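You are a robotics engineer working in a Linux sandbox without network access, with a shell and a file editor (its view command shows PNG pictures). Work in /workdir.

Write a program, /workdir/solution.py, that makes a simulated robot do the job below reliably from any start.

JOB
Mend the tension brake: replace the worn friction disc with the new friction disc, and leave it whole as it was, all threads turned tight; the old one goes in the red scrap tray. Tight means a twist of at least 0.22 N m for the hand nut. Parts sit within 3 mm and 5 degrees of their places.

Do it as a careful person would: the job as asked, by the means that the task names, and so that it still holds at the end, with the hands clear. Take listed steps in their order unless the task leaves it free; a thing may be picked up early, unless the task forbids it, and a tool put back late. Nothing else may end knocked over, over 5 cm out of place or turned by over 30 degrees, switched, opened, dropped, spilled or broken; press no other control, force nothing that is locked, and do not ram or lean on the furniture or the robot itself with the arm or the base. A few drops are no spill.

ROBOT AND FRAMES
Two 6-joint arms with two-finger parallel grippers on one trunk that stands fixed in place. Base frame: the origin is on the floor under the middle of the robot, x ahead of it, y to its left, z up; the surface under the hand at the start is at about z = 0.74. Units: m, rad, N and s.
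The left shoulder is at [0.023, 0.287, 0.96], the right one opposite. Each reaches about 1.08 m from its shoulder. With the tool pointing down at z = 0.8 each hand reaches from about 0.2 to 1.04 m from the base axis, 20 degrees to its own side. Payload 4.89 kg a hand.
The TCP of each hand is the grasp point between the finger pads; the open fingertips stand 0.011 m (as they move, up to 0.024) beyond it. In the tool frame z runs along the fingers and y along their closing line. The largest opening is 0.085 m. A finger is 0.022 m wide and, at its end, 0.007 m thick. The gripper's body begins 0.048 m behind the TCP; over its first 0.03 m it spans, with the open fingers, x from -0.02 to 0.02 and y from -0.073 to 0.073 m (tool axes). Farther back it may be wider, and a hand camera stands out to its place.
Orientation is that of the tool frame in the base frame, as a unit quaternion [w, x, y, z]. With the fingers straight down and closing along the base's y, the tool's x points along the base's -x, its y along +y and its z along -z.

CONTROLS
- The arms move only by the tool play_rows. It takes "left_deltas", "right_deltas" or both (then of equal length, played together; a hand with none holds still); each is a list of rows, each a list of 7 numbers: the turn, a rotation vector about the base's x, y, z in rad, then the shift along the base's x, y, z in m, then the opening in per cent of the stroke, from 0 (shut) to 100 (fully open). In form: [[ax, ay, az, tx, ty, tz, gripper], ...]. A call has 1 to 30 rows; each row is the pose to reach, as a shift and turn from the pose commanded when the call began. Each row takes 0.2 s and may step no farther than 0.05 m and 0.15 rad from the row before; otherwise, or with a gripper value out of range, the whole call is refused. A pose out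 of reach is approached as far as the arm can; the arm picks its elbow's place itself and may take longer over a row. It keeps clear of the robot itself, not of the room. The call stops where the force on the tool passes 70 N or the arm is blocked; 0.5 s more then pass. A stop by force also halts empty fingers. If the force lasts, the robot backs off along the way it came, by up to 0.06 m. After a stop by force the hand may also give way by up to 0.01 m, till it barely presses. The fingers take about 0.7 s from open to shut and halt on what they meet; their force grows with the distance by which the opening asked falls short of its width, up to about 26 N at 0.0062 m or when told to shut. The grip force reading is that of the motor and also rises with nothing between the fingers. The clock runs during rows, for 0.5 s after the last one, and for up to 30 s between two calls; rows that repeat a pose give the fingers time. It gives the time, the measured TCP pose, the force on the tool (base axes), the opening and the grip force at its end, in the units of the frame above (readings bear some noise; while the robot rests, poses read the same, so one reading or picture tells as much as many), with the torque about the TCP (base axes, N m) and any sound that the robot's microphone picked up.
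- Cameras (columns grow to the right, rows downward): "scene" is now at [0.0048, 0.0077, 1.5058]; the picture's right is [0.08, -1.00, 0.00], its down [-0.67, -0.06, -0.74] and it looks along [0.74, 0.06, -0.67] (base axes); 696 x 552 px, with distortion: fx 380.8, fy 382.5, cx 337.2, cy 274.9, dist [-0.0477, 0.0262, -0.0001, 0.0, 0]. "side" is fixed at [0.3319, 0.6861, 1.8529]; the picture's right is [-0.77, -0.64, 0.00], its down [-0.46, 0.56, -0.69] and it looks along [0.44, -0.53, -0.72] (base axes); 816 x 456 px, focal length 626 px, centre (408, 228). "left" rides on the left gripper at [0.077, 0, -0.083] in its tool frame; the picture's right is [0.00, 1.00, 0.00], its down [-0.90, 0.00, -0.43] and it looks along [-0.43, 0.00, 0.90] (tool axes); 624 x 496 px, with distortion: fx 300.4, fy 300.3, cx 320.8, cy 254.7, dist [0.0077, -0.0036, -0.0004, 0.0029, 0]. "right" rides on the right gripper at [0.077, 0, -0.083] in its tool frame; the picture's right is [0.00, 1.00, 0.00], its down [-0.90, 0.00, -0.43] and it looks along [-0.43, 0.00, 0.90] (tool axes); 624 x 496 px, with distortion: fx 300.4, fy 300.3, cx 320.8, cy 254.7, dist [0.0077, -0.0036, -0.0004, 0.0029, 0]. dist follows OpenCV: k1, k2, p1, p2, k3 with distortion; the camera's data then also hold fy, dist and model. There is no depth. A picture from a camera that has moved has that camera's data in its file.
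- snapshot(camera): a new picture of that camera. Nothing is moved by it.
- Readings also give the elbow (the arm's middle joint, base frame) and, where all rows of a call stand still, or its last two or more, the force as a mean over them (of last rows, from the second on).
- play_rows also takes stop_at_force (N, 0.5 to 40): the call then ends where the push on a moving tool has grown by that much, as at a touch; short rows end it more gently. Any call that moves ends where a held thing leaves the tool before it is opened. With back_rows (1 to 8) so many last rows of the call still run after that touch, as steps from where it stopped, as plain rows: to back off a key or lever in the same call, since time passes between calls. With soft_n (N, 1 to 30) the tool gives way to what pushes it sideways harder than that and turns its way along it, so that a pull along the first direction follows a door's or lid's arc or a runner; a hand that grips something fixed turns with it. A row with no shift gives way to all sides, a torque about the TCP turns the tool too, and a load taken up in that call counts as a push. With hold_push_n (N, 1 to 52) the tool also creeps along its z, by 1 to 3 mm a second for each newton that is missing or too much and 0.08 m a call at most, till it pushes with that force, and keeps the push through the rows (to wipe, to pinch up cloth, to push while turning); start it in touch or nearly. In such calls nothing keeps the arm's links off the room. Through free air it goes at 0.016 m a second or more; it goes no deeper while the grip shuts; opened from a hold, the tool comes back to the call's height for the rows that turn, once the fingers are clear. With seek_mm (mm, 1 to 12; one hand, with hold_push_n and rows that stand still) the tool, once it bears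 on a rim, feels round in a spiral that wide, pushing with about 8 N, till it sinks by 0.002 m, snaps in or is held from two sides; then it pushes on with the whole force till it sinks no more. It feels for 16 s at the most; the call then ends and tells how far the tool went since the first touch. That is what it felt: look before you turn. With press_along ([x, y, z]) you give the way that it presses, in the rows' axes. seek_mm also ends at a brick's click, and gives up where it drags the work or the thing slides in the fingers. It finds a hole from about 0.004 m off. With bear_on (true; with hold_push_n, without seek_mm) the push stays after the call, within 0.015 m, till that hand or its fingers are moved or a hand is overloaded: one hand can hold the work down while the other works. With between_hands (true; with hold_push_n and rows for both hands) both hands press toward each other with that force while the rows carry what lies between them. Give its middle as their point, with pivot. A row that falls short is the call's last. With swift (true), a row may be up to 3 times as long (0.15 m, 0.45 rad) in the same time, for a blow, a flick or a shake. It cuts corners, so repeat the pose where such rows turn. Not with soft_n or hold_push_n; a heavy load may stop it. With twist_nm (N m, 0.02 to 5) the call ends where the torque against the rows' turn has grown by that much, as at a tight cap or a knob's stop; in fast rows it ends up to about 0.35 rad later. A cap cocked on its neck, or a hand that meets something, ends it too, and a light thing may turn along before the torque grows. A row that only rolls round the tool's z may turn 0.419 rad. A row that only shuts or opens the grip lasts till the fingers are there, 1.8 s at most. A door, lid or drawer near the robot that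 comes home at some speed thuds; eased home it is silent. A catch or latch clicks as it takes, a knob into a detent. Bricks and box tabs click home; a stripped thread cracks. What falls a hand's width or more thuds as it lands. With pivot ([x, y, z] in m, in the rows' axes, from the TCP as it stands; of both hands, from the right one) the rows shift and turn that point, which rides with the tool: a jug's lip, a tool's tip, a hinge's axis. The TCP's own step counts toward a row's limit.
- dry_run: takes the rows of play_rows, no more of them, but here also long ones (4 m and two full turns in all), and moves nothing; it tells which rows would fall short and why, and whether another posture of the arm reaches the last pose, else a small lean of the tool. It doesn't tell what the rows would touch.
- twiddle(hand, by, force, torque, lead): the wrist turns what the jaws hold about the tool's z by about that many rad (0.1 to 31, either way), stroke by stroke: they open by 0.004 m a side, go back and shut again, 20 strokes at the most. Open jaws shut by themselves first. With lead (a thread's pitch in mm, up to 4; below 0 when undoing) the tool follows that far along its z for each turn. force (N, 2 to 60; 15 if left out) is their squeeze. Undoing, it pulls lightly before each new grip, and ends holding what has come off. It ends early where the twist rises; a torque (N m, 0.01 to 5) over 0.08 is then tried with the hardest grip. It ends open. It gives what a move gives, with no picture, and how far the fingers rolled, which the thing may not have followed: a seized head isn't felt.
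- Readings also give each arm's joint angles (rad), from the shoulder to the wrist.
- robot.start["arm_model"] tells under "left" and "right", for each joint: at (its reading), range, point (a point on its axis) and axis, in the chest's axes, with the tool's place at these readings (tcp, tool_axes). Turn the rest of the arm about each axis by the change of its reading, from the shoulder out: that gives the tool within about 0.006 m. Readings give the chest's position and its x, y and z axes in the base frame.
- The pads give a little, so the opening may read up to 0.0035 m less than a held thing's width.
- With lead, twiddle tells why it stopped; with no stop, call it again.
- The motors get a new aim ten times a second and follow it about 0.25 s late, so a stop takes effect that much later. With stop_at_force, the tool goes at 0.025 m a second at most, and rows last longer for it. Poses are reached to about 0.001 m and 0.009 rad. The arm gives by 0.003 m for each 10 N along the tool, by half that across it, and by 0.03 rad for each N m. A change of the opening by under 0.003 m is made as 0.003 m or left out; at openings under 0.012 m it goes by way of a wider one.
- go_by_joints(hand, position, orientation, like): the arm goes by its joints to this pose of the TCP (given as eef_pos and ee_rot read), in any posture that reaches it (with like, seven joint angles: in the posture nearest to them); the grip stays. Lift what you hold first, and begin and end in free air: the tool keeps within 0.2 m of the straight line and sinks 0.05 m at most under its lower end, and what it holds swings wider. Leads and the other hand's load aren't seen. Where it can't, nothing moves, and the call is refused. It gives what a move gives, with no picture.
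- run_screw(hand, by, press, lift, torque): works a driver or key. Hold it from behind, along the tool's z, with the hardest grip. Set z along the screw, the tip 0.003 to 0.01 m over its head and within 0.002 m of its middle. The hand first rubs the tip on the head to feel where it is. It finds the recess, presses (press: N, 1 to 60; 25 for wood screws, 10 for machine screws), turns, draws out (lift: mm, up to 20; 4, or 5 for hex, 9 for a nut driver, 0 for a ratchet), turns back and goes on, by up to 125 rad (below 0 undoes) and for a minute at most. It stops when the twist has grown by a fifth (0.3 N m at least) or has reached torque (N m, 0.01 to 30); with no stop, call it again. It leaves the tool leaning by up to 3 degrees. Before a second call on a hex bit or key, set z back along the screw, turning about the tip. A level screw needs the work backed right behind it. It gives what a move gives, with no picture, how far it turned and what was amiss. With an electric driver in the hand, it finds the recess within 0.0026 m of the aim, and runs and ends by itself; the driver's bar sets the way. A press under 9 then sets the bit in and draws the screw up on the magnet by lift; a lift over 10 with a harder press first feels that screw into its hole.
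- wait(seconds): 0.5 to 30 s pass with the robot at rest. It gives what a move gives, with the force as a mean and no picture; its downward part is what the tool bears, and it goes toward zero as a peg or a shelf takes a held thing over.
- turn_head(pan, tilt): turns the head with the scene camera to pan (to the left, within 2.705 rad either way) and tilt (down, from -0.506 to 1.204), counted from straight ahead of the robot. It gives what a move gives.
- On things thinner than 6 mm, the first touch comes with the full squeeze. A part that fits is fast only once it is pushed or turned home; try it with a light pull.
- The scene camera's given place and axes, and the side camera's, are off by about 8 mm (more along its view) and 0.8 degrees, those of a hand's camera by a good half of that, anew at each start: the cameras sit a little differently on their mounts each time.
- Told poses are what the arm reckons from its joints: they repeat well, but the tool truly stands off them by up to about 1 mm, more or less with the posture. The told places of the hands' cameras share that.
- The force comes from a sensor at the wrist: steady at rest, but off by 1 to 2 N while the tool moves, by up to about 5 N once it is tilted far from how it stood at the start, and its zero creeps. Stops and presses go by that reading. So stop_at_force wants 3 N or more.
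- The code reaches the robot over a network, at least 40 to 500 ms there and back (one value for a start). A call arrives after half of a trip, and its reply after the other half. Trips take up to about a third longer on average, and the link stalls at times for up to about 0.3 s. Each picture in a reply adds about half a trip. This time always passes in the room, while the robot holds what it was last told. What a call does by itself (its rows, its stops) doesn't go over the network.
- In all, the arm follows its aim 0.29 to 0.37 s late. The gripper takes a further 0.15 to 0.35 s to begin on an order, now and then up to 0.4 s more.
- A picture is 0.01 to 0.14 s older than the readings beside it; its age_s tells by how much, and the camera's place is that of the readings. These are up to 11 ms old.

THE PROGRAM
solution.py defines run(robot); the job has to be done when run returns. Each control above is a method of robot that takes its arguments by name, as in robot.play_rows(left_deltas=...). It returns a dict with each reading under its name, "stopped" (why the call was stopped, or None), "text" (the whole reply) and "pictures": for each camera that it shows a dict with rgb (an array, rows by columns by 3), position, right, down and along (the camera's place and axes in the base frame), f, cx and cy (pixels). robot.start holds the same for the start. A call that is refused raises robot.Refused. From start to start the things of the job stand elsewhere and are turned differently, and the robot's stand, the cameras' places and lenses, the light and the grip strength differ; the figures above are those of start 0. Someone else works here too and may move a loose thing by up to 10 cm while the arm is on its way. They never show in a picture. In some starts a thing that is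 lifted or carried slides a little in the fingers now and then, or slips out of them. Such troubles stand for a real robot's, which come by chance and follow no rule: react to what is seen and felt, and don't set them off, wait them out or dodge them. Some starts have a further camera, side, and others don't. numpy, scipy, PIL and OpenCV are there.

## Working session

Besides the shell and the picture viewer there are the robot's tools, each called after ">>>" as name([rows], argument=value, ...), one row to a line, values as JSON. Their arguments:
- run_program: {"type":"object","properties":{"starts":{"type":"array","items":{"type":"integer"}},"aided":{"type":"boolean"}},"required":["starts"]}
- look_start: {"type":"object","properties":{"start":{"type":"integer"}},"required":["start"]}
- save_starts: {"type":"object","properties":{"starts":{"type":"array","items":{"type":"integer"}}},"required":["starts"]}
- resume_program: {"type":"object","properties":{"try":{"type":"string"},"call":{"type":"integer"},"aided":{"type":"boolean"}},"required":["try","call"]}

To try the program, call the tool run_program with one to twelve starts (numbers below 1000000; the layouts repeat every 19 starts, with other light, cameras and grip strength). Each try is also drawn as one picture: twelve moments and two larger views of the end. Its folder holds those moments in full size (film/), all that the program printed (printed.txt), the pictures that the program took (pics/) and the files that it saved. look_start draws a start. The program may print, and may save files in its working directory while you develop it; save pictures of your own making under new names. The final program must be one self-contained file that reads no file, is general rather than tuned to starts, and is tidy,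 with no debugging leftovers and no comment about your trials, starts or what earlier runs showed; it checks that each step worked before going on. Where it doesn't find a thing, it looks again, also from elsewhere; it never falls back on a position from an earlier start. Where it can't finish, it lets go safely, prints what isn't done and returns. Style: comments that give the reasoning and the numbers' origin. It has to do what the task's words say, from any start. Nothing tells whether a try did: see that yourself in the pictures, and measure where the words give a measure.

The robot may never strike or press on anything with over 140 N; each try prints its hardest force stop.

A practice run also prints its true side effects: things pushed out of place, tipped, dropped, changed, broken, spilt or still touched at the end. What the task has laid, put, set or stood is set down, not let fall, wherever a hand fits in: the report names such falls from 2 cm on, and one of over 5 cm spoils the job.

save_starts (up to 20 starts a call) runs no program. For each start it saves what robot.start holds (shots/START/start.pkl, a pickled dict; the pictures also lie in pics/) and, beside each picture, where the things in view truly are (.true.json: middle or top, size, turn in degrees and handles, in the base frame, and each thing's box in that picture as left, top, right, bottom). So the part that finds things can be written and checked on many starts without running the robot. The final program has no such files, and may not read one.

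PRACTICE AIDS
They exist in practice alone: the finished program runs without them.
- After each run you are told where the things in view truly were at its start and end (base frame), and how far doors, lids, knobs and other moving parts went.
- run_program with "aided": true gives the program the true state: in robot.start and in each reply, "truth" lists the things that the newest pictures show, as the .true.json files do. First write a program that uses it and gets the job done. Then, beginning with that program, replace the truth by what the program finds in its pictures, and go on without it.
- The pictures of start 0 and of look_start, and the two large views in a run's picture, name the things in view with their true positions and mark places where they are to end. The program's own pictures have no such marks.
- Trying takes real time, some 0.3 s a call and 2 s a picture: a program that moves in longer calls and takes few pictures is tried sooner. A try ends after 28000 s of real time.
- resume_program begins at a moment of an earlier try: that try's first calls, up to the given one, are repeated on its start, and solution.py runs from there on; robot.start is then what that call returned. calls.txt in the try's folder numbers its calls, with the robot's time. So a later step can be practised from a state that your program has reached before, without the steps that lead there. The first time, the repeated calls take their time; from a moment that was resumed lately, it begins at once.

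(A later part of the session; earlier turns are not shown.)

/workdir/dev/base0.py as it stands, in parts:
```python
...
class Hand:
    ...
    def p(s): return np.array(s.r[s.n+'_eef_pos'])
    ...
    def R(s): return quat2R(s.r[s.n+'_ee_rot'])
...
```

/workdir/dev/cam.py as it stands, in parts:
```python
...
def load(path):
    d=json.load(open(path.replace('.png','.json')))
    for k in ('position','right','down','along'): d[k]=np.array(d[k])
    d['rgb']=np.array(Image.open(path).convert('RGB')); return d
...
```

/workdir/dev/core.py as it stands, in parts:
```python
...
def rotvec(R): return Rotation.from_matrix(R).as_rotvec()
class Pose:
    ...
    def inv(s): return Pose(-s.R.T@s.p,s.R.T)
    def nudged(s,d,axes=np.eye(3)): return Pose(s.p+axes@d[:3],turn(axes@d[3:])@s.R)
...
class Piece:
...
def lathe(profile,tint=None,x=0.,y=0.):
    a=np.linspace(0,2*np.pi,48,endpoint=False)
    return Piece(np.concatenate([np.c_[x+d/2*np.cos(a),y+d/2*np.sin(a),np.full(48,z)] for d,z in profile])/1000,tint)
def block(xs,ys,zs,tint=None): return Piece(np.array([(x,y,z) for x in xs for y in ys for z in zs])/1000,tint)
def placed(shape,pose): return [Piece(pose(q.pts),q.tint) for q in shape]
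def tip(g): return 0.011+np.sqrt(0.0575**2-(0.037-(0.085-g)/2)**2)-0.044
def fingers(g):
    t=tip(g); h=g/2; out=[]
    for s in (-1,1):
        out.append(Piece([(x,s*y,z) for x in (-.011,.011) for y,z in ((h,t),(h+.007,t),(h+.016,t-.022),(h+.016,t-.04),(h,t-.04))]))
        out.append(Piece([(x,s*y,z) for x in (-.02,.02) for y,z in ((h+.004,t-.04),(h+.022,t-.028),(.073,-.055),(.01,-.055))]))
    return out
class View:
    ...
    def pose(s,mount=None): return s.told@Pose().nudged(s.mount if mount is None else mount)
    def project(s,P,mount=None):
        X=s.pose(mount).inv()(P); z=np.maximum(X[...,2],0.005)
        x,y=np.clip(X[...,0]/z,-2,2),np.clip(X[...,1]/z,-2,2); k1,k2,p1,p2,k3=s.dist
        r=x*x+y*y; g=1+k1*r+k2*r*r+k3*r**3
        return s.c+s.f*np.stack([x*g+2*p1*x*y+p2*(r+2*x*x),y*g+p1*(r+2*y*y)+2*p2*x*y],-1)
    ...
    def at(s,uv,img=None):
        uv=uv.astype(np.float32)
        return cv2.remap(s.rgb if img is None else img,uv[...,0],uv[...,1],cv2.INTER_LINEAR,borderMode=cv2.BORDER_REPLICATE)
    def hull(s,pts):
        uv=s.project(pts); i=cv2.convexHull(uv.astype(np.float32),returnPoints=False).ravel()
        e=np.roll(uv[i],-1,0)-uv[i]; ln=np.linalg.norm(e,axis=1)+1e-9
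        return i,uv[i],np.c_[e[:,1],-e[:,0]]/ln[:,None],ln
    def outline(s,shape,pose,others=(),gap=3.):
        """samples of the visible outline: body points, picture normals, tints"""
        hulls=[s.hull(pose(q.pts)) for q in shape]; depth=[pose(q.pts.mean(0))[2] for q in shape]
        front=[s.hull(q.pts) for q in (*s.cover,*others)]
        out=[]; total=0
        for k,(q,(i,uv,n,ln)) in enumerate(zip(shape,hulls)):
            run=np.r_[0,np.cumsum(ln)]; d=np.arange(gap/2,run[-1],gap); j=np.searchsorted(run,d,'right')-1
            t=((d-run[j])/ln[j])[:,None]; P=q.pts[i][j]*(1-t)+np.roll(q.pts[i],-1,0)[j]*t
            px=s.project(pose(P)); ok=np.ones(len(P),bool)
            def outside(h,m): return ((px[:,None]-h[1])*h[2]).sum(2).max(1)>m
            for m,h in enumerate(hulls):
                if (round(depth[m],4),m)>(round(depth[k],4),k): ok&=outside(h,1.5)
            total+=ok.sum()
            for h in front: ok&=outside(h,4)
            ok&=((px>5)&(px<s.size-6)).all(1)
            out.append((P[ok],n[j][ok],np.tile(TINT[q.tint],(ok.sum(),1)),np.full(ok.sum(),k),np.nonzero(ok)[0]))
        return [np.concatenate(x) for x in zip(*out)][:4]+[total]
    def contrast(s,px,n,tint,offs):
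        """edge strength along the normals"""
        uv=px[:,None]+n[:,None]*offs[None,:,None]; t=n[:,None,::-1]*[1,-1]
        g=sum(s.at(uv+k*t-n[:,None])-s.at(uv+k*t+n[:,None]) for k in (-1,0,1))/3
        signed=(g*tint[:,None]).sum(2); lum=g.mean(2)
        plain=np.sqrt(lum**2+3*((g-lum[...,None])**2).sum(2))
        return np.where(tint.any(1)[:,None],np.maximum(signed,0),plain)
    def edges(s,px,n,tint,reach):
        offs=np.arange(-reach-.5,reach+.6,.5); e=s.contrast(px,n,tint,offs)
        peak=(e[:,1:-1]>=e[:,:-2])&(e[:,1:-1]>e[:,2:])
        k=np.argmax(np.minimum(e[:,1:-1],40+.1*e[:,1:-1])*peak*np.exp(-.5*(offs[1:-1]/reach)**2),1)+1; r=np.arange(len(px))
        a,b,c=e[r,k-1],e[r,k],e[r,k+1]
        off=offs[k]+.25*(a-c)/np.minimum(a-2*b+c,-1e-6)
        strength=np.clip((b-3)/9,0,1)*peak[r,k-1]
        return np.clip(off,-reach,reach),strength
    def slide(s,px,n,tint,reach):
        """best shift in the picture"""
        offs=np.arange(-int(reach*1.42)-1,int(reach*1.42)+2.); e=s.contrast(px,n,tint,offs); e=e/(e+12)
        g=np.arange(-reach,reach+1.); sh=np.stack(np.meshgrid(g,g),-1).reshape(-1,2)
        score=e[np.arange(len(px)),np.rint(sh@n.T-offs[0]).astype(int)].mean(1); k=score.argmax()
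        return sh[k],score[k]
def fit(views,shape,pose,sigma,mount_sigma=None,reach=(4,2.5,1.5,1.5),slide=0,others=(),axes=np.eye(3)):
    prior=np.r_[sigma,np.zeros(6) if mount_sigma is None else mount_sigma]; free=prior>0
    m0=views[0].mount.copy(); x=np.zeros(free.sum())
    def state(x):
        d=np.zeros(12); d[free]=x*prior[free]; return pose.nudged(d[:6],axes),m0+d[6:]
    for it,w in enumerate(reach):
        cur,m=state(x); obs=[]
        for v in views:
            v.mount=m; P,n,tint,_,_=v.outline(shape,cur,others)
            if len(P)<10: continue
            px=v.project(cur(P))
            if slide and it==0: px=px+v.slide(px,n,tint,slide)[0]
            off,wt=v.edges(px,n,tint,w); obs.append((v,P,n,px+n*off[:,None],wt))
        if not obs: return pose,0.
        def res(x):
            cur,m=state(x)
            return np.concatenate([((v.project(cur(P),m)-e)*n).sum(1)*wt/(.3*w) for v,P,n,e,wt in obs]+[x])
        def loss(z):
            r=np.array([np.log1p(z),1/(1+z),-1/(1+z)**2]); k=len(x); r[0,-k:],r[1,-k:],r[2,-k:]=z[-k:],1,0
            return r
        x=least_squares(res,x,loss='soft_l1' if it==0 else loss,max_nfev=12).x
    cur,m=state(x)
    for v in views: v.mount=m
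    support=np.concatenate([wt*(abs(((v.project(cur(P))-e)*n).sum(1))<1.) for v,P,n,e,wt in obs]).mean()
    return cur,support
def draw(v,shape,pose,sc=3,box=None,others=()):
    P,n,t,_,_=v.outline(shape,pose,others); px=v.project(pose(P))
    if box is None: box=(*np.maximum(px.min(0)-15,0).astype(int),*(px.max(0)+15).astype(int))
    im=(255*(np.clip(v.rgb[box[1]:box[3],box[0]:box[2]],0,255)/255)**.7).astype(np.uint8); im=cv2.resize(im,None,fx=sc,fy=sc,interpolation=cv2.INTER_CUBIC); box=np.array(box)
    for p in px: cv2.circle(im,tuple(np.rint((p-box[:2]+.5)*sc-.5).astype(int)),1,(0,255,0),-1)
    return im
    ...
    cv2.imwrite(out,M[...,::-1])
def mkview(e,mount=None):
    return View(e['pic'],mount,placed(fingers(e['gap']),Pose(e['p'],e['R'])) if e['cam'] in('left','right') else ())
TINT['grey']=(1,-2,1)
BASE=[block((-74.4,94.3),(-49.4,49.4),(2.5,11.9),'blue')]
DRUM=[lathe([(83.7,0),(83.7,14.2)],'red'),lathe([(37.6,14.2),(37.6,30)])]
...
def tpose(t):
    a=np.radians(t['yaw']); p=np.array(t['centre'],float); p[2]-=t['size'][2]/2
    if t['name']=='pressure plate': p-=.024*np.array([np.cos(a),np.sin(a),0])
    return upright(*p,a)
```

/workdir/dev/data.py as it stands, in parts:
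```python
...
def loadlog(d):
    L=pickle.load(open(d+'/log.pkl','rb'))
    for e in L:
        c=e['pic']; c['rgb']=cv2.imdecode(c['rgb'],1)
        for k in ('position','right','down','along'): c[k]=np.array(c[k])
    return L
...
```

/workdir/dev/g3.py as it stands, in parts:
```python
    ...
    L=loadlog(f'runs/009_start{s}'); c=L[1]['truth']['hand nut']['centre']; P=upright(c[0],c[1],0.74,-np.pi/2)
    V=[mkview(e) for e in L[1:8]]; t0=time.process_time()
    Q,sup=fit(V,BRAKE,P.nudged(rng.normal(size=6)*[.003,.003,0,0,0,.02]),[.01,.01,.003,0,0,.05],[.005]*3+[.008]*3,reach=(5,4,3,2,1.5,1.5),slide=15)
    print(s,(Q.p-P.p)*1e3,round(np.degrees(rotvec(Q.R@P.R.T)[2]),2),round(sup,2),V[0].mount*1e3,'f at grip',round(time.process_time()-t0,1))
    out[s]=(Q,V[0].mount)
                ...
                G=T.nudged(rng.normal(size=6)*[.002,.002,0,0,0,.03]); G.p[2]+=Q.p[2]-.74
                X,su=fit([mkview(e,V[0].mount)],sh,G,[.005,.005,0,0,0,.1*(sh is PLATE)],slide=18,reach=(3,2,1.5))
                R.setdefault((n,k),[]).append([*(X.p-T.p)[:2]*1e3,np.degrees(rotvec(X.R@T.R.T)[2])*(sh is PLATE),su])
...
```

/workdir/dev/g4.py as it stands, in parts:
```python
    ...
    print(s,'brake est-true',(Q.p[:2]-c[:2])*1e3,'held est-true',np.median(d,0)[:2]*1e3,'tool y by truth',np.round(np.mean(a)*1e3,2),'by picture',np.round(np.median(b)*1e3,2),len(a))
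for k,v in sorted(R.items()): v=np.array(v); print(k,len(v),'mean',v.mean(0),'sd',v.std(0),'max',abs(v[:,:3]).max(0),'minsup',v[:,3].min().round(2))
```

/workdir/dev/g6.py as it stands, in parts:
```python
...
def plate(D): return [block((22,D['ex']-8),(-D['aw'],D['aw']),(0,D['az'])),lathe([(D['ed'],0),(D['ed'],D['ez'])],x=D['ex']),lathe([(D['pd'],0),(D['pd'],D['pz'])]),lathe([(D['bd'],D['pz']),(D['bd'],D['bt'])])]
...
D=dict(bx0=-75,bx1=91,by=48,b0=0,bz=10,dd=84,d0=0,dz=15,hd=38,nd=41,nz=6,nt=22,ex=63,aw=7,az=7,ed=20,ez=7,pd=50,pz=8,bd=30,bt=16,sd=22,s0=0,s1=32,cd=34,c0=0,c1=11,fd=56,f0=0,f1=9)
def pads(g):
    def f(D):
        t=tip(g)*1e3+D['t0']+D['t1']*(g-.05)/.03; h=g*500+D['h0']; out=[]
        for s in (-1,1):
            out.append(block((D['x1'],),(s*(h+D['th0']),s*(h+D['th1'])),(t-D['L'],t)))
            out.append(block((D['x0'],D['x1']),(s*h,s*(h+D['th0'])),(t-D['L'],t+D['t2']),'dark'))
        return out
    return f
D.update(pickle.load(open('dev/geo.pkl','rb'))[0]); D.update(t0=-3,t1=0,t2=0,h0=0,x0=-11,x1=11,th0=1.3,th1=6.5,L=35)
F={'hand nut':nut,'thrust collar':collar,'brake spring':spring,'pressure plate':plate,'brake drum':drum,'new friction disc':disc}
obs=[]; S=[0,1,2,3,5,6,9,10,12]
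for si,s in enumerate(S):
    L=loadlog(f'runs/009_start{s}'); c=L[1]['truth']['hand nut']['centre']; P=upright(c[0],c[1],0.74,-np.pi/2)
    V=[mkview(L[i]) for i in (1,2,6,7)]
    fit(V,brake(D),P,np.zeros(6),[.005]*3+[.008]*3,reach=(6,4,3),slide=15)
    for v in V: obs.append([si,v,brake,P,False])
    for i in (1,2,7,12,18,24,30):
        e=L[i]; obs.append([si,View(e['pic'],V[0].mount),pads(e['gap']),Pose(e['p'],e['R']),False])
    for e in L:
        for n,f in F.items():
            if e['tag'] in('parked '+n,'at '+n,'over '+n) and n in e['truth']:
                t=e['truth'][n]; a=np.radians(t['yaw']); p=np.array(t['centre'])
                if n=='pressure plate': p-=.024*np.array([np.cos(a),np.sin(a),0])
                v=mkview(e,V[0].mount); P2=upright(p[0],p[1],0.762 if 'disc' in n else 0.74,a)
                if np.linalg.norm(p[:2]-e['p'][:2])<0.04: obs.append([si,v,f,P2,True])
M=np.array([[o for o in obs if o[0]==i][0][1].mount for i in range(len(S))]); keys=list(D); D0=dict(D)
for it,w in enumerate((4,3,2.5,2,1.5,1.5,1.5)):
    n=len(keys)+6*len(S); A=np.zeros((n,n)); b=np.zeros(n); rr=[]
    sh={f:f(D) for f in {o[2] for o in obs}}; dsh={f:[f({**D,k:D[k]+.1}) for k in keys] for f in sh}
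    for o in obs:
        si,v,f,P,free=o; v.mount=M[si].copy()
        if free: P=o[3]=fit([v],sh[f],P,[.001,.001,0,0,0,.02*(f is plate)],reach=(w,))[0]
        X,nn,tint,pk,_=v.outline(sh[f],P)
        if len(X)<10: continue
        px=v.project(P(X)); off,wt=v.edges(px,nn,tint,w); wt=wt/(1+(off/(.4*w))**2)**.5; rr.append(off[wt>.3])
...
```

View /workdir/v/a.png

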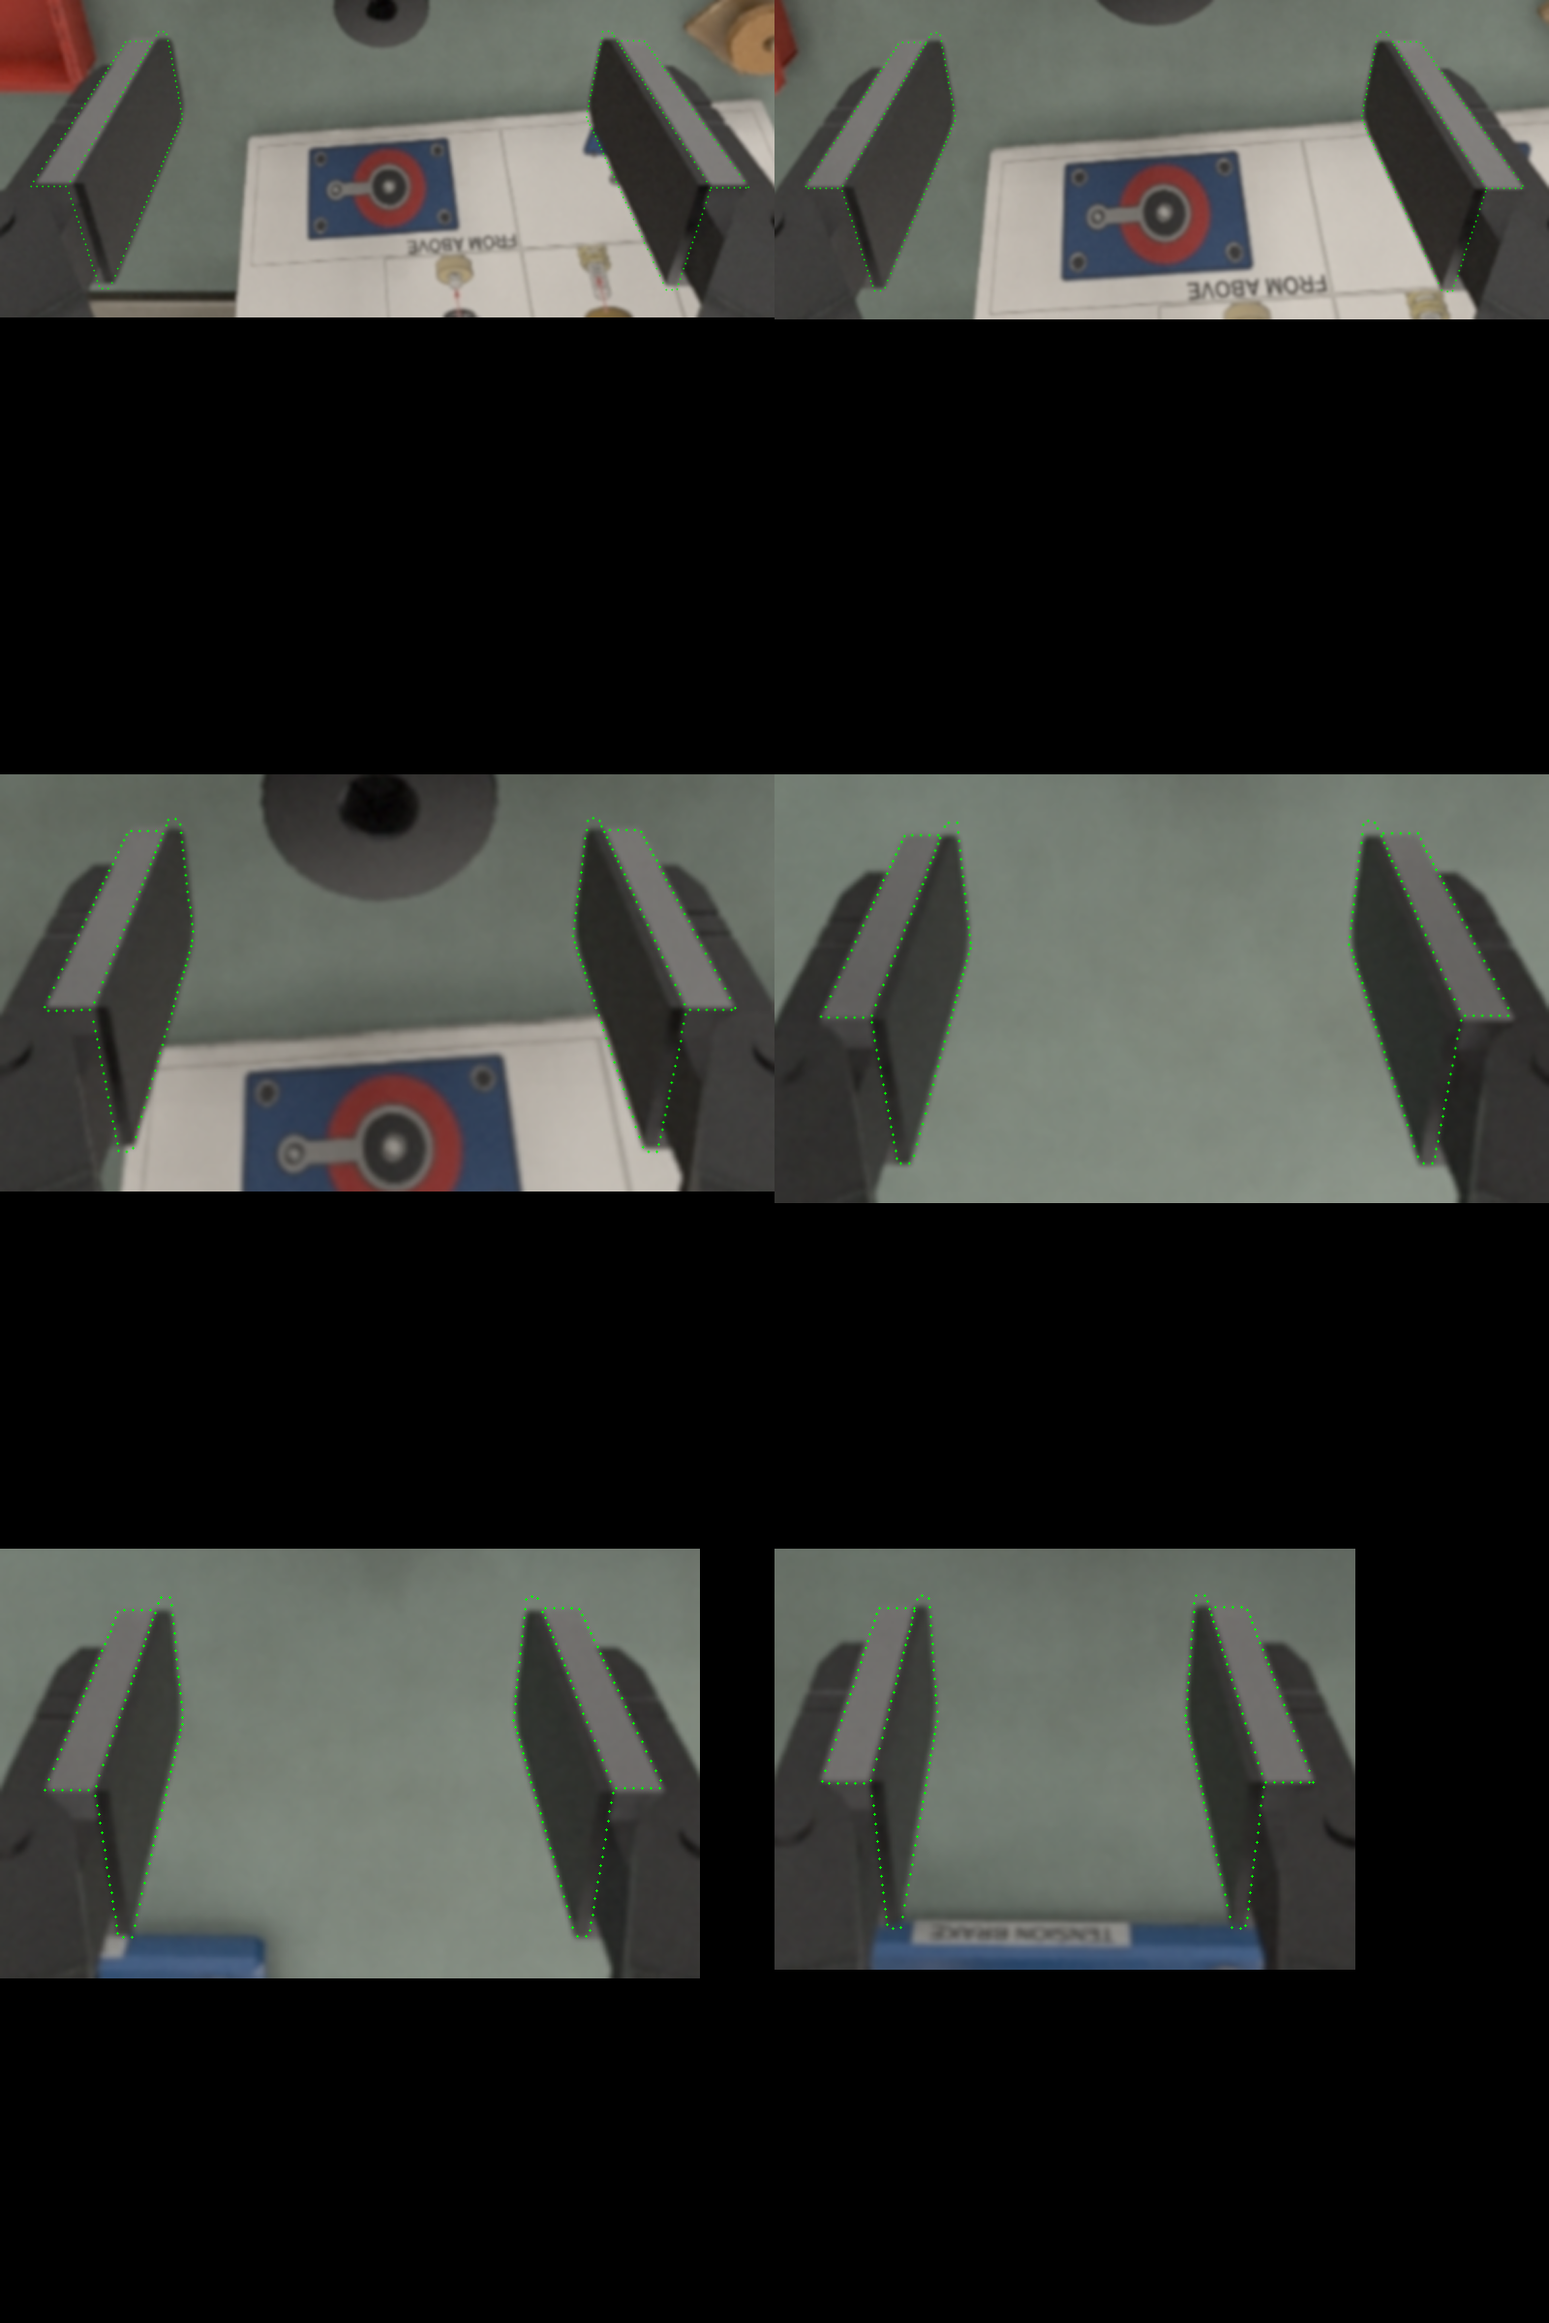

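```bash
cd /workdir; python - <<'E'
s=open('dev/core.py').read()
a=s.index('def fit('); b=s.index('def draw(')
s=s[:a]+'''def pads(g):
    t=tip(g)*1e3; h=g*500; out=[]
    for s in (-1,1):
        out.append(block((10.3,),(s*(h+1.5),s*(h+6.6)),(t-36.6,t-2.7)))
        out.append(Piece(np.array([(x,s*y,t+z) for y in (h,h+1.5) for x,z in ((-11.4,-36.6),(10.3,-36.6),(10.3,-2.7),(7.5,.5),(-11.4,.5))])/1000,'dark'))
    return out
def fit(views,shape,pose,sigma,mount_sigma=None,reach=(4,2.5,1.5,1.5),slide=0,others=(),axes=np.eye(3)):
    prior=np.r_[sigma,np.zeros(6) if mount_sigma is None else mount_sigma]; free=prior>0
    m0=views[0].mount.copy(); x=np.zeros(free.sum())
    def state(x):
        d=np.zeros(12); d[free]=x*prior[free]; return pose.nudged(d[:6],axes),m0+d[6:]
    for it,w in enumerate(reach):
        cur,m=state(x); obs=[]
        for v in views:
            v.mount=m
            for fixed in [None]+([] if mount_sigma is None else [v.tool]):
                P,n,tint,_,_=v.outline(pads(v.gap),fixed) if fixed else v.outline(shape,cur,[*others,*v.cover])
                if len(P)<10: continue
                px=v.project((fixed or cur)(P))
                if slide and it==0: px=px+v.slide(px,n,tint,slide)[0]
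                off,wt=v.edges(px,n,tint,w); obs.append((v,fixed,P,n,px+n*off[:,None],wt))
        if not obs: return pose,0.
        def res(x):
            cur,m=state(x)
            return np.concatenate([((v.project((fixed or cur)(P),m)-e)*n).sum(1)*wt/(.3*w) for v,fixed,P,n,e,wt in obs]+[x])
        def loss(z):
            r=np.array([np.log1p(z),1/(1+z),-1/(1+z)**2]); k=len(x); r[0,-k:],r[1,-k:],r[2,-k:]=z[-k:],1,0
            return r
        x=least_squares(res,x,loss='soft_l1' if it==0 else loss,max_nfev=12).x
    cur,m=state(x)
    for v in views: v.mount=m
    support=np.concatenate([wt*(abs(((v.project(cur(P))-e)*n).sum(1))<1.) for v,fixed,P,n,e,wt in obs if not fixed]).mean()
    return cur,support
'''+s[b:]
s=s.replace("for q in (*s.cover,*others)]","for q in others]").replace("v.outline(shape,pose,others); px=v.project(pose(P))","v.outline(shape,pose,[*others,*v.cover]); px=v.project(pose(P))")
a=s.index('def mkview'); b=s.index("TINT['grey']")
s=s[:a]+'''def told(c): return Pose(c['position'],np.array([c['right'],c['down'],c['along']],float).T)
def rig(L,cam='left'):
    T=[Pose(e['p'],e['R']).inv()@told(e['pic']) for e in L if e['cam']==cam]
    return Pose(np.median([t.p for t in T],0),Rotation.from_matrix([t.R for t in T]).mean().as_matrix())
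def mkview(e,mount=None,rig=None):
    v=View(e['pic'],mount)
    if e['cam'] in('left','right'):
        v.tool=told(e['pic'])@rig.inv() if rig else Pose(e['p'],e['R']); v.gap=e['gap']; v.cover=placed(fingers(v.gap),v.tool)
    return v
'''+s[b:]
s=s.replace("for x in (-.02,.02) for y,z in ((h+.004,t-.04),(h+.022,t-.028),(.073,-.055),(.01,-.055))","for x in (-.014,.014) for y,z in ((h+.004,t-.04),(h+.02,t-.034),(.068,-.055),(.01,-.055))")
s=s.replace("BASE=[block((-74.4,94.3),(-49.4,49.4),(2.5,11.9),'blue')]","BASE=[block((-74.5,94.2),(-49.3,49.3),(2.7,11.8),'blue')]")
open('dev/core.py','w').write(s)
s=open('dev/g3.py').read()
s=s.replace("V=[mkview(e) for e in L[1:8]]","G0=rig(L); V=[mkview(L[i],None,G0) for i in eval(sys.argv[1])]").replace("'f at grip',round(time.process_time()-t0,1)","(G0.p*1e3)").replace("mkview(e,V[0].mount)","mkview(e,V[0].mount,G0)").replace("for k,v in sorted(R.items()): v","for k,v in sorted(R.items()):\n  if k[1]=='over': v")
open('dev/g3.py','w').write(s)
E
python dev/g3.py "(1,2,6,7)"; python dev/g4.py | cut -c1-130
```

```text
0 [ 0.09 -0.56 -0.36] 0.03 0.8 [-0.17 -3.88 -0.29 -1.57 -4.27 -7.83] [ 76.57  -1.07 -82.73]
1 [ 0.11 -0.34  0.63] -0.06 0.8 [-2.81  2.56  0.37  1.97 -0.45  0.02] [ 78.22   1.11 -82.74]
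2 [0.34 0.03 0.3 ] 0.18 0.81 [ 2.22  2.88  0.18 -5.42 -8.75 -2.16] [ 77.33   1.35 -82.74]
3 [-0.13 -0.09  0.31] 0.03 0.78 [ 1.28  3.37 -1.12 -2.28 -0.52  6.06] [ 78.04  -0.6  -82.81]
4 [-2.16 -2.94  2.02] -0.11 0.71 [-1.77  1.12  1.07 -4.88 -4.81  2.92] [ 78.03   1.34 -82.7 ]
5 [ 0.54  0.17 -0.17] 0.11 0.78 [0.59 1.93 4.18 3.13 4.81 3.39] [ 77.8    1.42 -82.7 ]
6 [ 0.09 -0.11  1.2 ] 0.07 0.79 [ 5.04  2.26  0.78  1.61 -5.1   3.05] [ 77.2   -1.2  -82.77]
7 [ 0.59 -0.01 -0.03] 0.37 0.78 [ 0.63 -1.22 -5.56 -4.39  0.17  0.35] [ 75.65   1.08 -82.55]
9 [6.22 4.73 2.05] -0.08 0.76 [-3.67  2.47  0.31  1.95 -3.26  2.44] [ 76.06   0.75 -82.65]
10 [ 0.42  0.18 -0.17] 0.14 0.76 [ 4.37  0.68  4.95  0.13 -4.14 -6.16] [ 76.18  -1.02 -82.7 ]
11 [ 0.6   0.38 -0.23] 0.26 0.81 [-1.42  3.65 -0.59 -2.01  2.13 -3.09] [ 76.64   1.37 -82.69]
12 [ 0.13 -0.17  0.58] 0.11 0.79 [-2.23  3.32 -2.51  1.01  3.68 -1.02] [ 78.48   0.56 -82.69]
('brake drum', 'over') 11 mean [1.22 0.36 0.   0.91] sd [1.7  1.37 0.   0.09] max [6.51 4.66 0.  ] minsup 0.66
('brake spring', 'over') 10 mean [0.59 0.44 0.   0.95] sd [2.02 1.42 0.   0.08] max [6.51 4.55 0.  ] minsup 0.74
('hand nut', 'over') 10 mean [0.68 0.34 0.   0.91] sd [1.94 1.65 0.   0.04] max [6.45 5.22 0.  ] minsup 0.85
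('new friction disc', 'over') 9 mean [1.2  0.36 0.   0.92] sd [2.16 1.89 0.   0.12] max [7.21 5.65 0.  ] minsup 0.58
('pressure plate', 'over') 9 mean [1.4  0.45 0.49 0.3 ] sd [2.06 1.58 0.71 0.04] max [6.78 4.84 1.64] minsup 0.24
('thrust collar', 'over') 9 mean [1.06 0.49 0.   0.65] sd [2.1  1.55 0.   0.02] max [6.95 4.84 0.  ] minsup 0.62
0 brake est-true [ 0.09 -0.56] held est-true [-0.39 -0.29] tool y by truth 0.39 by picture 0.03 27
1 brake est-true [ 0.11 -0.34] held est-true [ 0.64 -0.23] tool y by truth 0.35 by picture -0.01 27
2 brake est-true [0.34 0.03] held est-true [ 0.58 -0.14] tool y by truth 0.1 by picture 0.01 27
3 brake est-true [-0.13 -0.09] held est-true [0.2  0.03] tool y by truth -0.02 by picture 0.08 27
4 brake est-true [-2.16 -2.94] held est-true [-1.29 -2.47] tool y by truth 0.44 by picture -2.1 10
5 brake est-true [0.54 0.17] held est-true [0.18 0.02] tool y by truth 0.1 by picture 0.11 27
6 brake est-true [ 0.09 -0.11] held est-true [ 1.19 -0.36] tool y by truth 0.13 by picture -0.11 27
7 brake est-true [ 0.59 -0.01] held est-true [ 0.75 -0.03] tool y by truth -0.0 by picture -0.03 1
9 brake est-true [6.22 4.73] held est-true [-1.67 -0.25] tool y by truth 0.37 by picture 0.05 27
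10 brake est-true [0.42 0.18] held est-true [0.26 0.04] tool y by truth -0.21 by picture 0.02 27
11 brake est-true [0.6  0.38] held est-true [0.35 0.09] tool y by truth -0.31 by picture -0.22 1
12 brake est-true [ 0.13 -0.17] held est-true [ 0.62 -0.18] tool y by truth 0.19 by picture 0.03 27
brake drum 45 mean [-0.56 -0.52  0.04  0.62] sd [4.23 1.62 0.91 0.22] max [15.99  6.84  3.85] minsup 0.14
brake spring 48 mean [-0.63 -0.16  0.32  0.65] sd [2.44 0.91 1.12 0.21] max [8.79 4.98 4.22] minsup 0.09
hand nut 50 mean [-0.15 -0.52 -0.15  0.67] sd [1.33 1.74 0.83 0.21] max [6.76 8.53 3.4 ] minsup 0.07
new friction disc 18 mean [-1.2  -1.35 -0.72  0.7 ] sd [5.15 3.12 1.57 0.26] max [16.19 11.43  6.44] minsup 0.06
pressure plate 46 mean [-0.52 -0.58 -0.06  0.24] sd [2.35 1.85 0.64 0.07] max [8.01 7.83 3.2 ] minsup 0.08
thrust collar 48 mean [-0.69 -0.25  0.04  0.71] sd [2.27 1.23 0.89 0.26] max [8.1  5.99 2.73] minsup 0.07
```

```bash
cd /workdir; python - <<'E'
s=open('dev/core.py').read()
a=s.index('    def contrast('); b=s.index('    def edges(')
s=s[:a]+'''    def contrast(s,uv,n,tint,span=1.,smear=(-1,0,1)):
        """edge strength along the normals"""
        n=n[:,None]; t=n[...,::-1]*[1,-1]
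        g=sum(s.at(uv+k*t-span*n)-s.at(uv+k*t+span*n) for k in smear)/len(smear)
        signed=(g*tint[:,None]).sum(2); lum=g.mean(2)
        plain=np.sqrt(lum**2+3*((g-lum[...,None])**2).sum(2))
        return np.where(tint.any(1)[:,None],np.maximum(signed,0),plain)
'''+s[b:]
s=s.replace("e=s.contrast(px,n,tint,offs)\n        peak","e=s.contrast(px[:,None]+n[:,None]*offs[:,None],n,tint)\n        peak")
a=s.index('    def slide('); b=s.index('def pads(')
s=s[:a]+'''    def slide(s,px,n,tint,reach):
        """best shift in the picture"""
        g=np.arange(-reach,reach+1.,2); sh=np.stack(np.meshgrid(g,g),-1).reshape(-1,2); k=len(px)//150+1
        e=s.contrast(px[::k,None]+sh,n[::k],tint[::k],2.,(0,)); score=(e/(e+20)).mean(0); k=score.argmax()
        return sh[k],score[k]
'''+s[b:]
s=s.replace("for fixed in [None]+([] if mount_sigma is None else [v.tool]):","for fixed in ([None] if shape else [])+([] if mount_sigma is None else [v.tool]):").replace("for v,fixed,P,n,e,wt in obs if not fixed]).mean()","for v,fixed,P,n,e,wt in obs if not(fixed and shape)]).mean()").replace("support=np.concatenate([wt*(abs(((v.project(cur(P))","support=np.concatenate([wt*(abs(((v.project((fixed or cur)(P))")
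open('dev/core.py','w').write(s)
s=open('dev/g3.py').read()
s=s.replace("    Q,sup=","    ps=fit(V[:1],[],P,np.zeros(6),[.005]*3+[.008]*3,reach=(5,4,3,2),slide=50)[1]; m1=V[0].mount.copy()\n    Q,sup=").replace("(G0.p*1e3)","round(ps,2),(m1-V[0].mount)*1e3").replace(",V[0].mount*1e3,",",")
open('dev/g3.py','w').write(s)
E
python dev/g3.py "(1,2,6,7)"; python dev/g4.py | tail -6
```

```text
0 [ 0.09 -0.56 -0.37] 0.03 0.8 0.88 [ 0.02 -0.12  0.03 -1.44 -0.04  0.24]
1 [ 0.11 -0.34  0.63] -0.05 0.8 0.91 [-0.05 -0.34  0.11 -3.39  0.27 -0.47]
2 [0.34 0.03 0.3 ] 0.18 0.81 0.94 [-0.   -0.09  0.   -0.92  0.1   0.11]
3 [-0.12 -0.09  0.3 ] 0.03 0.78 0.9 [-0.12 -0.2   0.04 -2.1   0.67 -0.95]
4 [ 0.65 -0.68  0.22] 0.12 0.8 0.64 [ 0.44  0.41 -0.84 -0.45 -0.01  7.13]
5 [ 0.54  0.18 -0.17] 0.11 0.77 0.88 [-0.   -0.07  0.01 -0.81 -0.25 -0.37]
6 [ 0.09 -0.11  1.2 ] 0.07 0.79 0.89 [-0.07 -0.21  0.01 -2.29  0.78 -0.09]
7 [ 0.59 -0.01 -0.03] 0.37 0.78 0.59 [ 0.18 -1.8   4.19  2.53 -1.8  -0.54]
9 [ 0.24 -0.45 -0.45] -0.04 0.82 0.88 [-0.13  0.09 -0.08  0.81  0.83 -0.72]
10 [ 0.41  0.18 -0.17] 0.14 0.76 0.36 [-3.36 -1.98 -4.49 -0.34  6.18 -5.41]
11 [ 0.6   0.39 -0.23] 0.25 0.81 0.79 [-0.1   0.01 -0.01  0.03  0.51 -0.96]
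12 [ 0.13 -0.17  0.58] 0.11 0.79 0.88 [ 0.12 -0.25  0.08 -2.74 -0.96  0.03]
('brake drum', 'over') 11 mean [ 0.69 -0.12  0.    0.93] sd [0.3  0.27 0.   0.03] max [1.14 0.67 0.  ] minsup 0.85
('brake spring', 'over') 10 mean [-0.   -0.08  0.    0.95] sd [0.48 0.42 0.   0.08] max [0.84 0.85 0.  ] minsup 0.74
('hand nut', 'over') 10 mean [ 0.09 -0.18  0.    0.91] sd [0.28 0.27 0.   0.04] max [0.55 0.59 0.  ] minsup 0.84
('new friction disc', 'over') 9 mean [ 0.48 -0.27  0.    0.96] sd [0.41 0.28 0.   0.03] max [1.29 0.69 0.  ] minsup 0.91
('pressure plate', 'over') 9 mean [ 0.79 -0.11  0.47  0.3 ] sd [0.8  0.3  0.69 0.04] max [2.56 0.56 1.64] minsup 0.24
('thrust collar', 'over') 9 mean [ 0.42 -0.1   0.    0.66] sd [0.38 0.23 0.   0.03] max [1.16 0.45 0.  ] minsup 0.62
brake drum 45 mean [ 0.57 -0.06 -0.07  0.66] sd [1.01 0.37 0.29 0.16] max [2.3  0.76 0.93] minsup 0.4
brake spring 48 mean [0.03 0.12 0.2  0.7 ] sd [0.53 0.32 0.27 0.11] max [1.44 0.97 1.19] minsup 0.51
hand nut 50 mean [ 0.07 -0.02 -0.03  0.75] sd [0.52 0.28 0.21 0.09] max [1.19 0.64 0.58] minsup 0.43
new friction disc 18 mean [ 0.03 -0.25 -0.2   0.76] sd [2.28 0.44 0.37 0.16] max [4.12 0.89 0.85] minsup 0.46
pressure plate 46 mean [0.22 0.09 0.09 0.26] sd [0.55 0.33 0.24 0.04] max [1.37 0.71 0.64] minsup 0.17
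thrust collar 48 mean [-0.13  0.1  -0.01  0.8 ] sd [0.56 0.32 0.15 0.15] max [1.11 0.65 0.43] minsup 0.47
```

```bash
cd /workdir; cat > dev/g7.py <<'E'
import sys,time; sys.path.insert(0,'/workdir')
from dev.core import *; from dev.data import *
np.set_printoptions(precision=2,suppress=True,linewidth=170)
cal=pickle.load(open('dev/cal.pkl','rb')); R={}; C={}; rng=np.random.default_rng(0)
H=[lathe([(13.5,16)],'dark'),lathe([(10,8)],'dark',x=63)]
def plate2(t,h): return [block((22,55),(-6,6),h,t),lathe([(19.5,z) for z in h],t,x=63),lathe([(49,z) for z in h],t),lathe([(29,16)])]
VAR={'grey':PLATE,'plain':plate(None)+H,'top':plate2(None,(7.7,))+H,'topgrey':plate2('grey',(7.7,))+H}
for s in STARTS:
    L=loadlog(f'runs/009_start{s}'); Q,m=cal[s]; G0=rig(L)
    for e in L:
        if e['cam']!='left': continue
        k=e['tag'].split()[0]; v=mkview(e,m,G0)
        n='pressure plate'
        if k in('parked','at','over','aim','lifted') and e['tag'].endswith(n) and n in e['truth']:
            T=tpose(e['truth'][n]); G=T.nudged(rng.normal(size=6)*[.002,.002,0,0,0,.03]); G.p[2]+=Q.p[2]-.74
            for name,sh in VAR.items():
                X,su=fit([v],sh,G,[.005,.005,0,0,0,.1],slide=18,reach=(3,2,1.5))
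                R.setdefault((name,k),[]).append([*(X.p-T.p)[:2]*1e3,np.degrees(rotvec(X.R@T.R.T)[2]),su])
        if k in('parked','over') and e['R'][2,2]<-.9:
            lg=np.log(cv2.GaussianBlur(v.rgb,(0,0),1.5)+4); b=np.median(lg[:330].reshape(-1,3),0); d=lg-b
            ft=np.stack([d.mean(2),d[...,0]-d[...,1],d[...,2]-d[...,1]],-1); used=np.zeros(ft.shape[:2],np.uint8)
            for n,t in e['truth'].items():
                if n in SH and t['foot_top_z'][0]<.765:
                    mk=np.zeros(ft.shape[:2],np.uint8)
                    for q in SH[n]: cv2.fillConvexPoly(mk,np.rint(v.hull(tpose(t)(q.pts))[1]).astype(np.int32),1)
                    for q in v.cover: cv2.fillConvexPoly(mk,np.rint(v.hull(q.pts)[1]).astype(np.int32),0)
                    mk=cv2.erode(mk,np.ones((5,5)))
                    if mk.sum()>600: C.setdefault(n,[]).append(np.percentile(ft[mk>0],50,axis=0))
            if e['tag']=='parked hand nut': x=ft[20:200].reshape(-1,3); C.setdefault('bench lo',[]).append(np.percentile(x,.5,axis=0)); C.setdefault('bench hi',[]).append(np.percentile(x,99.5,axis=0)); C.setdefault('bench abs',[]).append([b.mean(),b[0]-b[1],b[2]-b[1]])
for k,v in sorted(R.items()): v=np.array(v); print(k,len(v),'mean',v.mean(0),'sd',v.std(0)[:3],'minsup',v[:,3].min().round(2))
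for k,v in C.items(): v=np.array(v); print(k,len(v),'min',v.min(0),'p10',np.percentile(v,10,axis=0),'med',np.median(v,0),'max',v.max(0))
E
python dev/g7.py
```

```text
('grey', 'aim') 9 mean [ 0.37 -0.07  0.17  0.27] sd [0.32 0.45 0.58] minsup 0.22
('grey', 'at') 9 mean [ 0.4  -0.05  0.32  0.28] sd [0.23 0.4  0.48] minsup 0.23
('grey', 'lifted') 9 mean [0.29 0.05 0.08 0.28] sd [0.2  0.24 0.54] minsup 0.2
('grey', 'over') 9 mean [ 0.51 -0.17  0.7   0.3 ] sd [0.46 0.28 0.45] minsup 0.25
('grey', 'parked') 9 mean [ 1.04 -0.05 -0.07  0.33] sd [0.87 0.41 0.65] minsup 0.22
('plain', 'aim') 9 mean [ 0.21 -0.06  0.51  0.46] sd [0.28 0.45 1.26] minsup 0.34
('plain', 'at') 9 mean [ 0.73 -0.14  0.23  0.45] sd [0.27 0.36 1.48] minsup 0.35
('plain', 'lifted') 9 mean [0.52 0.08 0.22 0.46] sd [1.13 0.26 0.93] minsup 0.37
('plain', 'over') 9 mean [ 1.75 -0.17 -0.02  0.54] sd [0.7  0.33 0.7 ] minsup 0.45
('plain', 'parked') 9 mean [ 1.67 -0.34  0.11  0.66] sd [0.28 0.34 0.35] minsup 0.61
('top', 'aim') 9 mean [ 0.22 -0.08  0.17  0.48] sd [0.54 0.44 0.92] minsup 0.41
('top', 'at') 9 mean [ 0.4  -0.12  0.1   0.53] sd [0.2  0.36 0.87] minsup 0.46
('top', 'lifted') 9 mean [ 0.2   0.02 -0.16  0.46] sd [0.44 0.25 1.1 ] minsup 0.42
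('top', 'over') 9 mean [ 0.35 -0.2  -0.15  0.61] sd [0.53 0.3  1.47] minsup 0.48
('top', 'parked') 9 mean [ 0.36 -0.26 -0.01  0.63] sd [0.37 0.33 0.94] minsup 0.5
('topgrey', 'aim') 9 mean [-0.1  -0.04  0.96  0.28] sd [0.37 0.42 0.78] minsup 0.23
('topgrey', 'at') 9 mean [-0.01  0.01  0.58  0.27] sd [0.33 0.45 0.54] minsup 0.23
('topgrey', 'lifted') 9 mean [-0.26  0.09  0.5   0.28] sd [0.4  0.27 1.61] minsup 0.23
('topgrey', 'over') 9 mean [ 0.14 -0.17  0.74  0.29] sd [0.67 0.27 1.32] minsup 0.23
('topgrey', 'parked') 9 mean [ 0.21 -0.22  0.7   0.32] sd [0.55 0.36 0.56] minsup 0.23
hand nut 54 min [-2.16 -0.05 -0.02] p10 [-1.64  0.11  0.04] med [-1.22  0.13  0.07] max [-0.63  0.18  0.09]
bench lo 10 min [-0.42 -0.02 -0.02] p10 [-0.36 -0.02 -0.02] med [-0.23 -0.02 -0.01] max [-0.15 -0.01 -0.01]
bench hi 10 min [0.08 0.01 0.01] p10 [0.09 0.01 0.01] med [0.1  0.02 0.01] max [0.13 0.02 0.02]
bench abs 10 min [ 4.44 -0.13 -0.17] p10 [ 4.45 -0.13 -0.15] med [ 4.65 -0.1  -0.11] max [ 4.79 -0.05 -0.09]
thrust collar 56 min [-0.9   0.31 -1.  ] p10 [-0.66  0.35 -0.93] med [-0.44  0.38 -0.88] max [ 0.18  0.41 -0.83]
brake spring 38 min [-0.8   0.32 -1.31] p10 [-0.66  0.33 -1.29] med [-0.47  0.34 -1.14] max [-0.29  0.36 -1.  ]
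pressure plate 18 min [-0.24  0.1   0.08] p10 [-0.11  0.1   0.08] med [0.06 0.11 0.09] max [0.22 0.12 0.09]
new friction disc 12 min [-1.16  0.14 -0.43] p10 [-0.96  0.18 -0.43] med [-0.02  0.48 -0.42] max [0.13 0.5  0.08]
```

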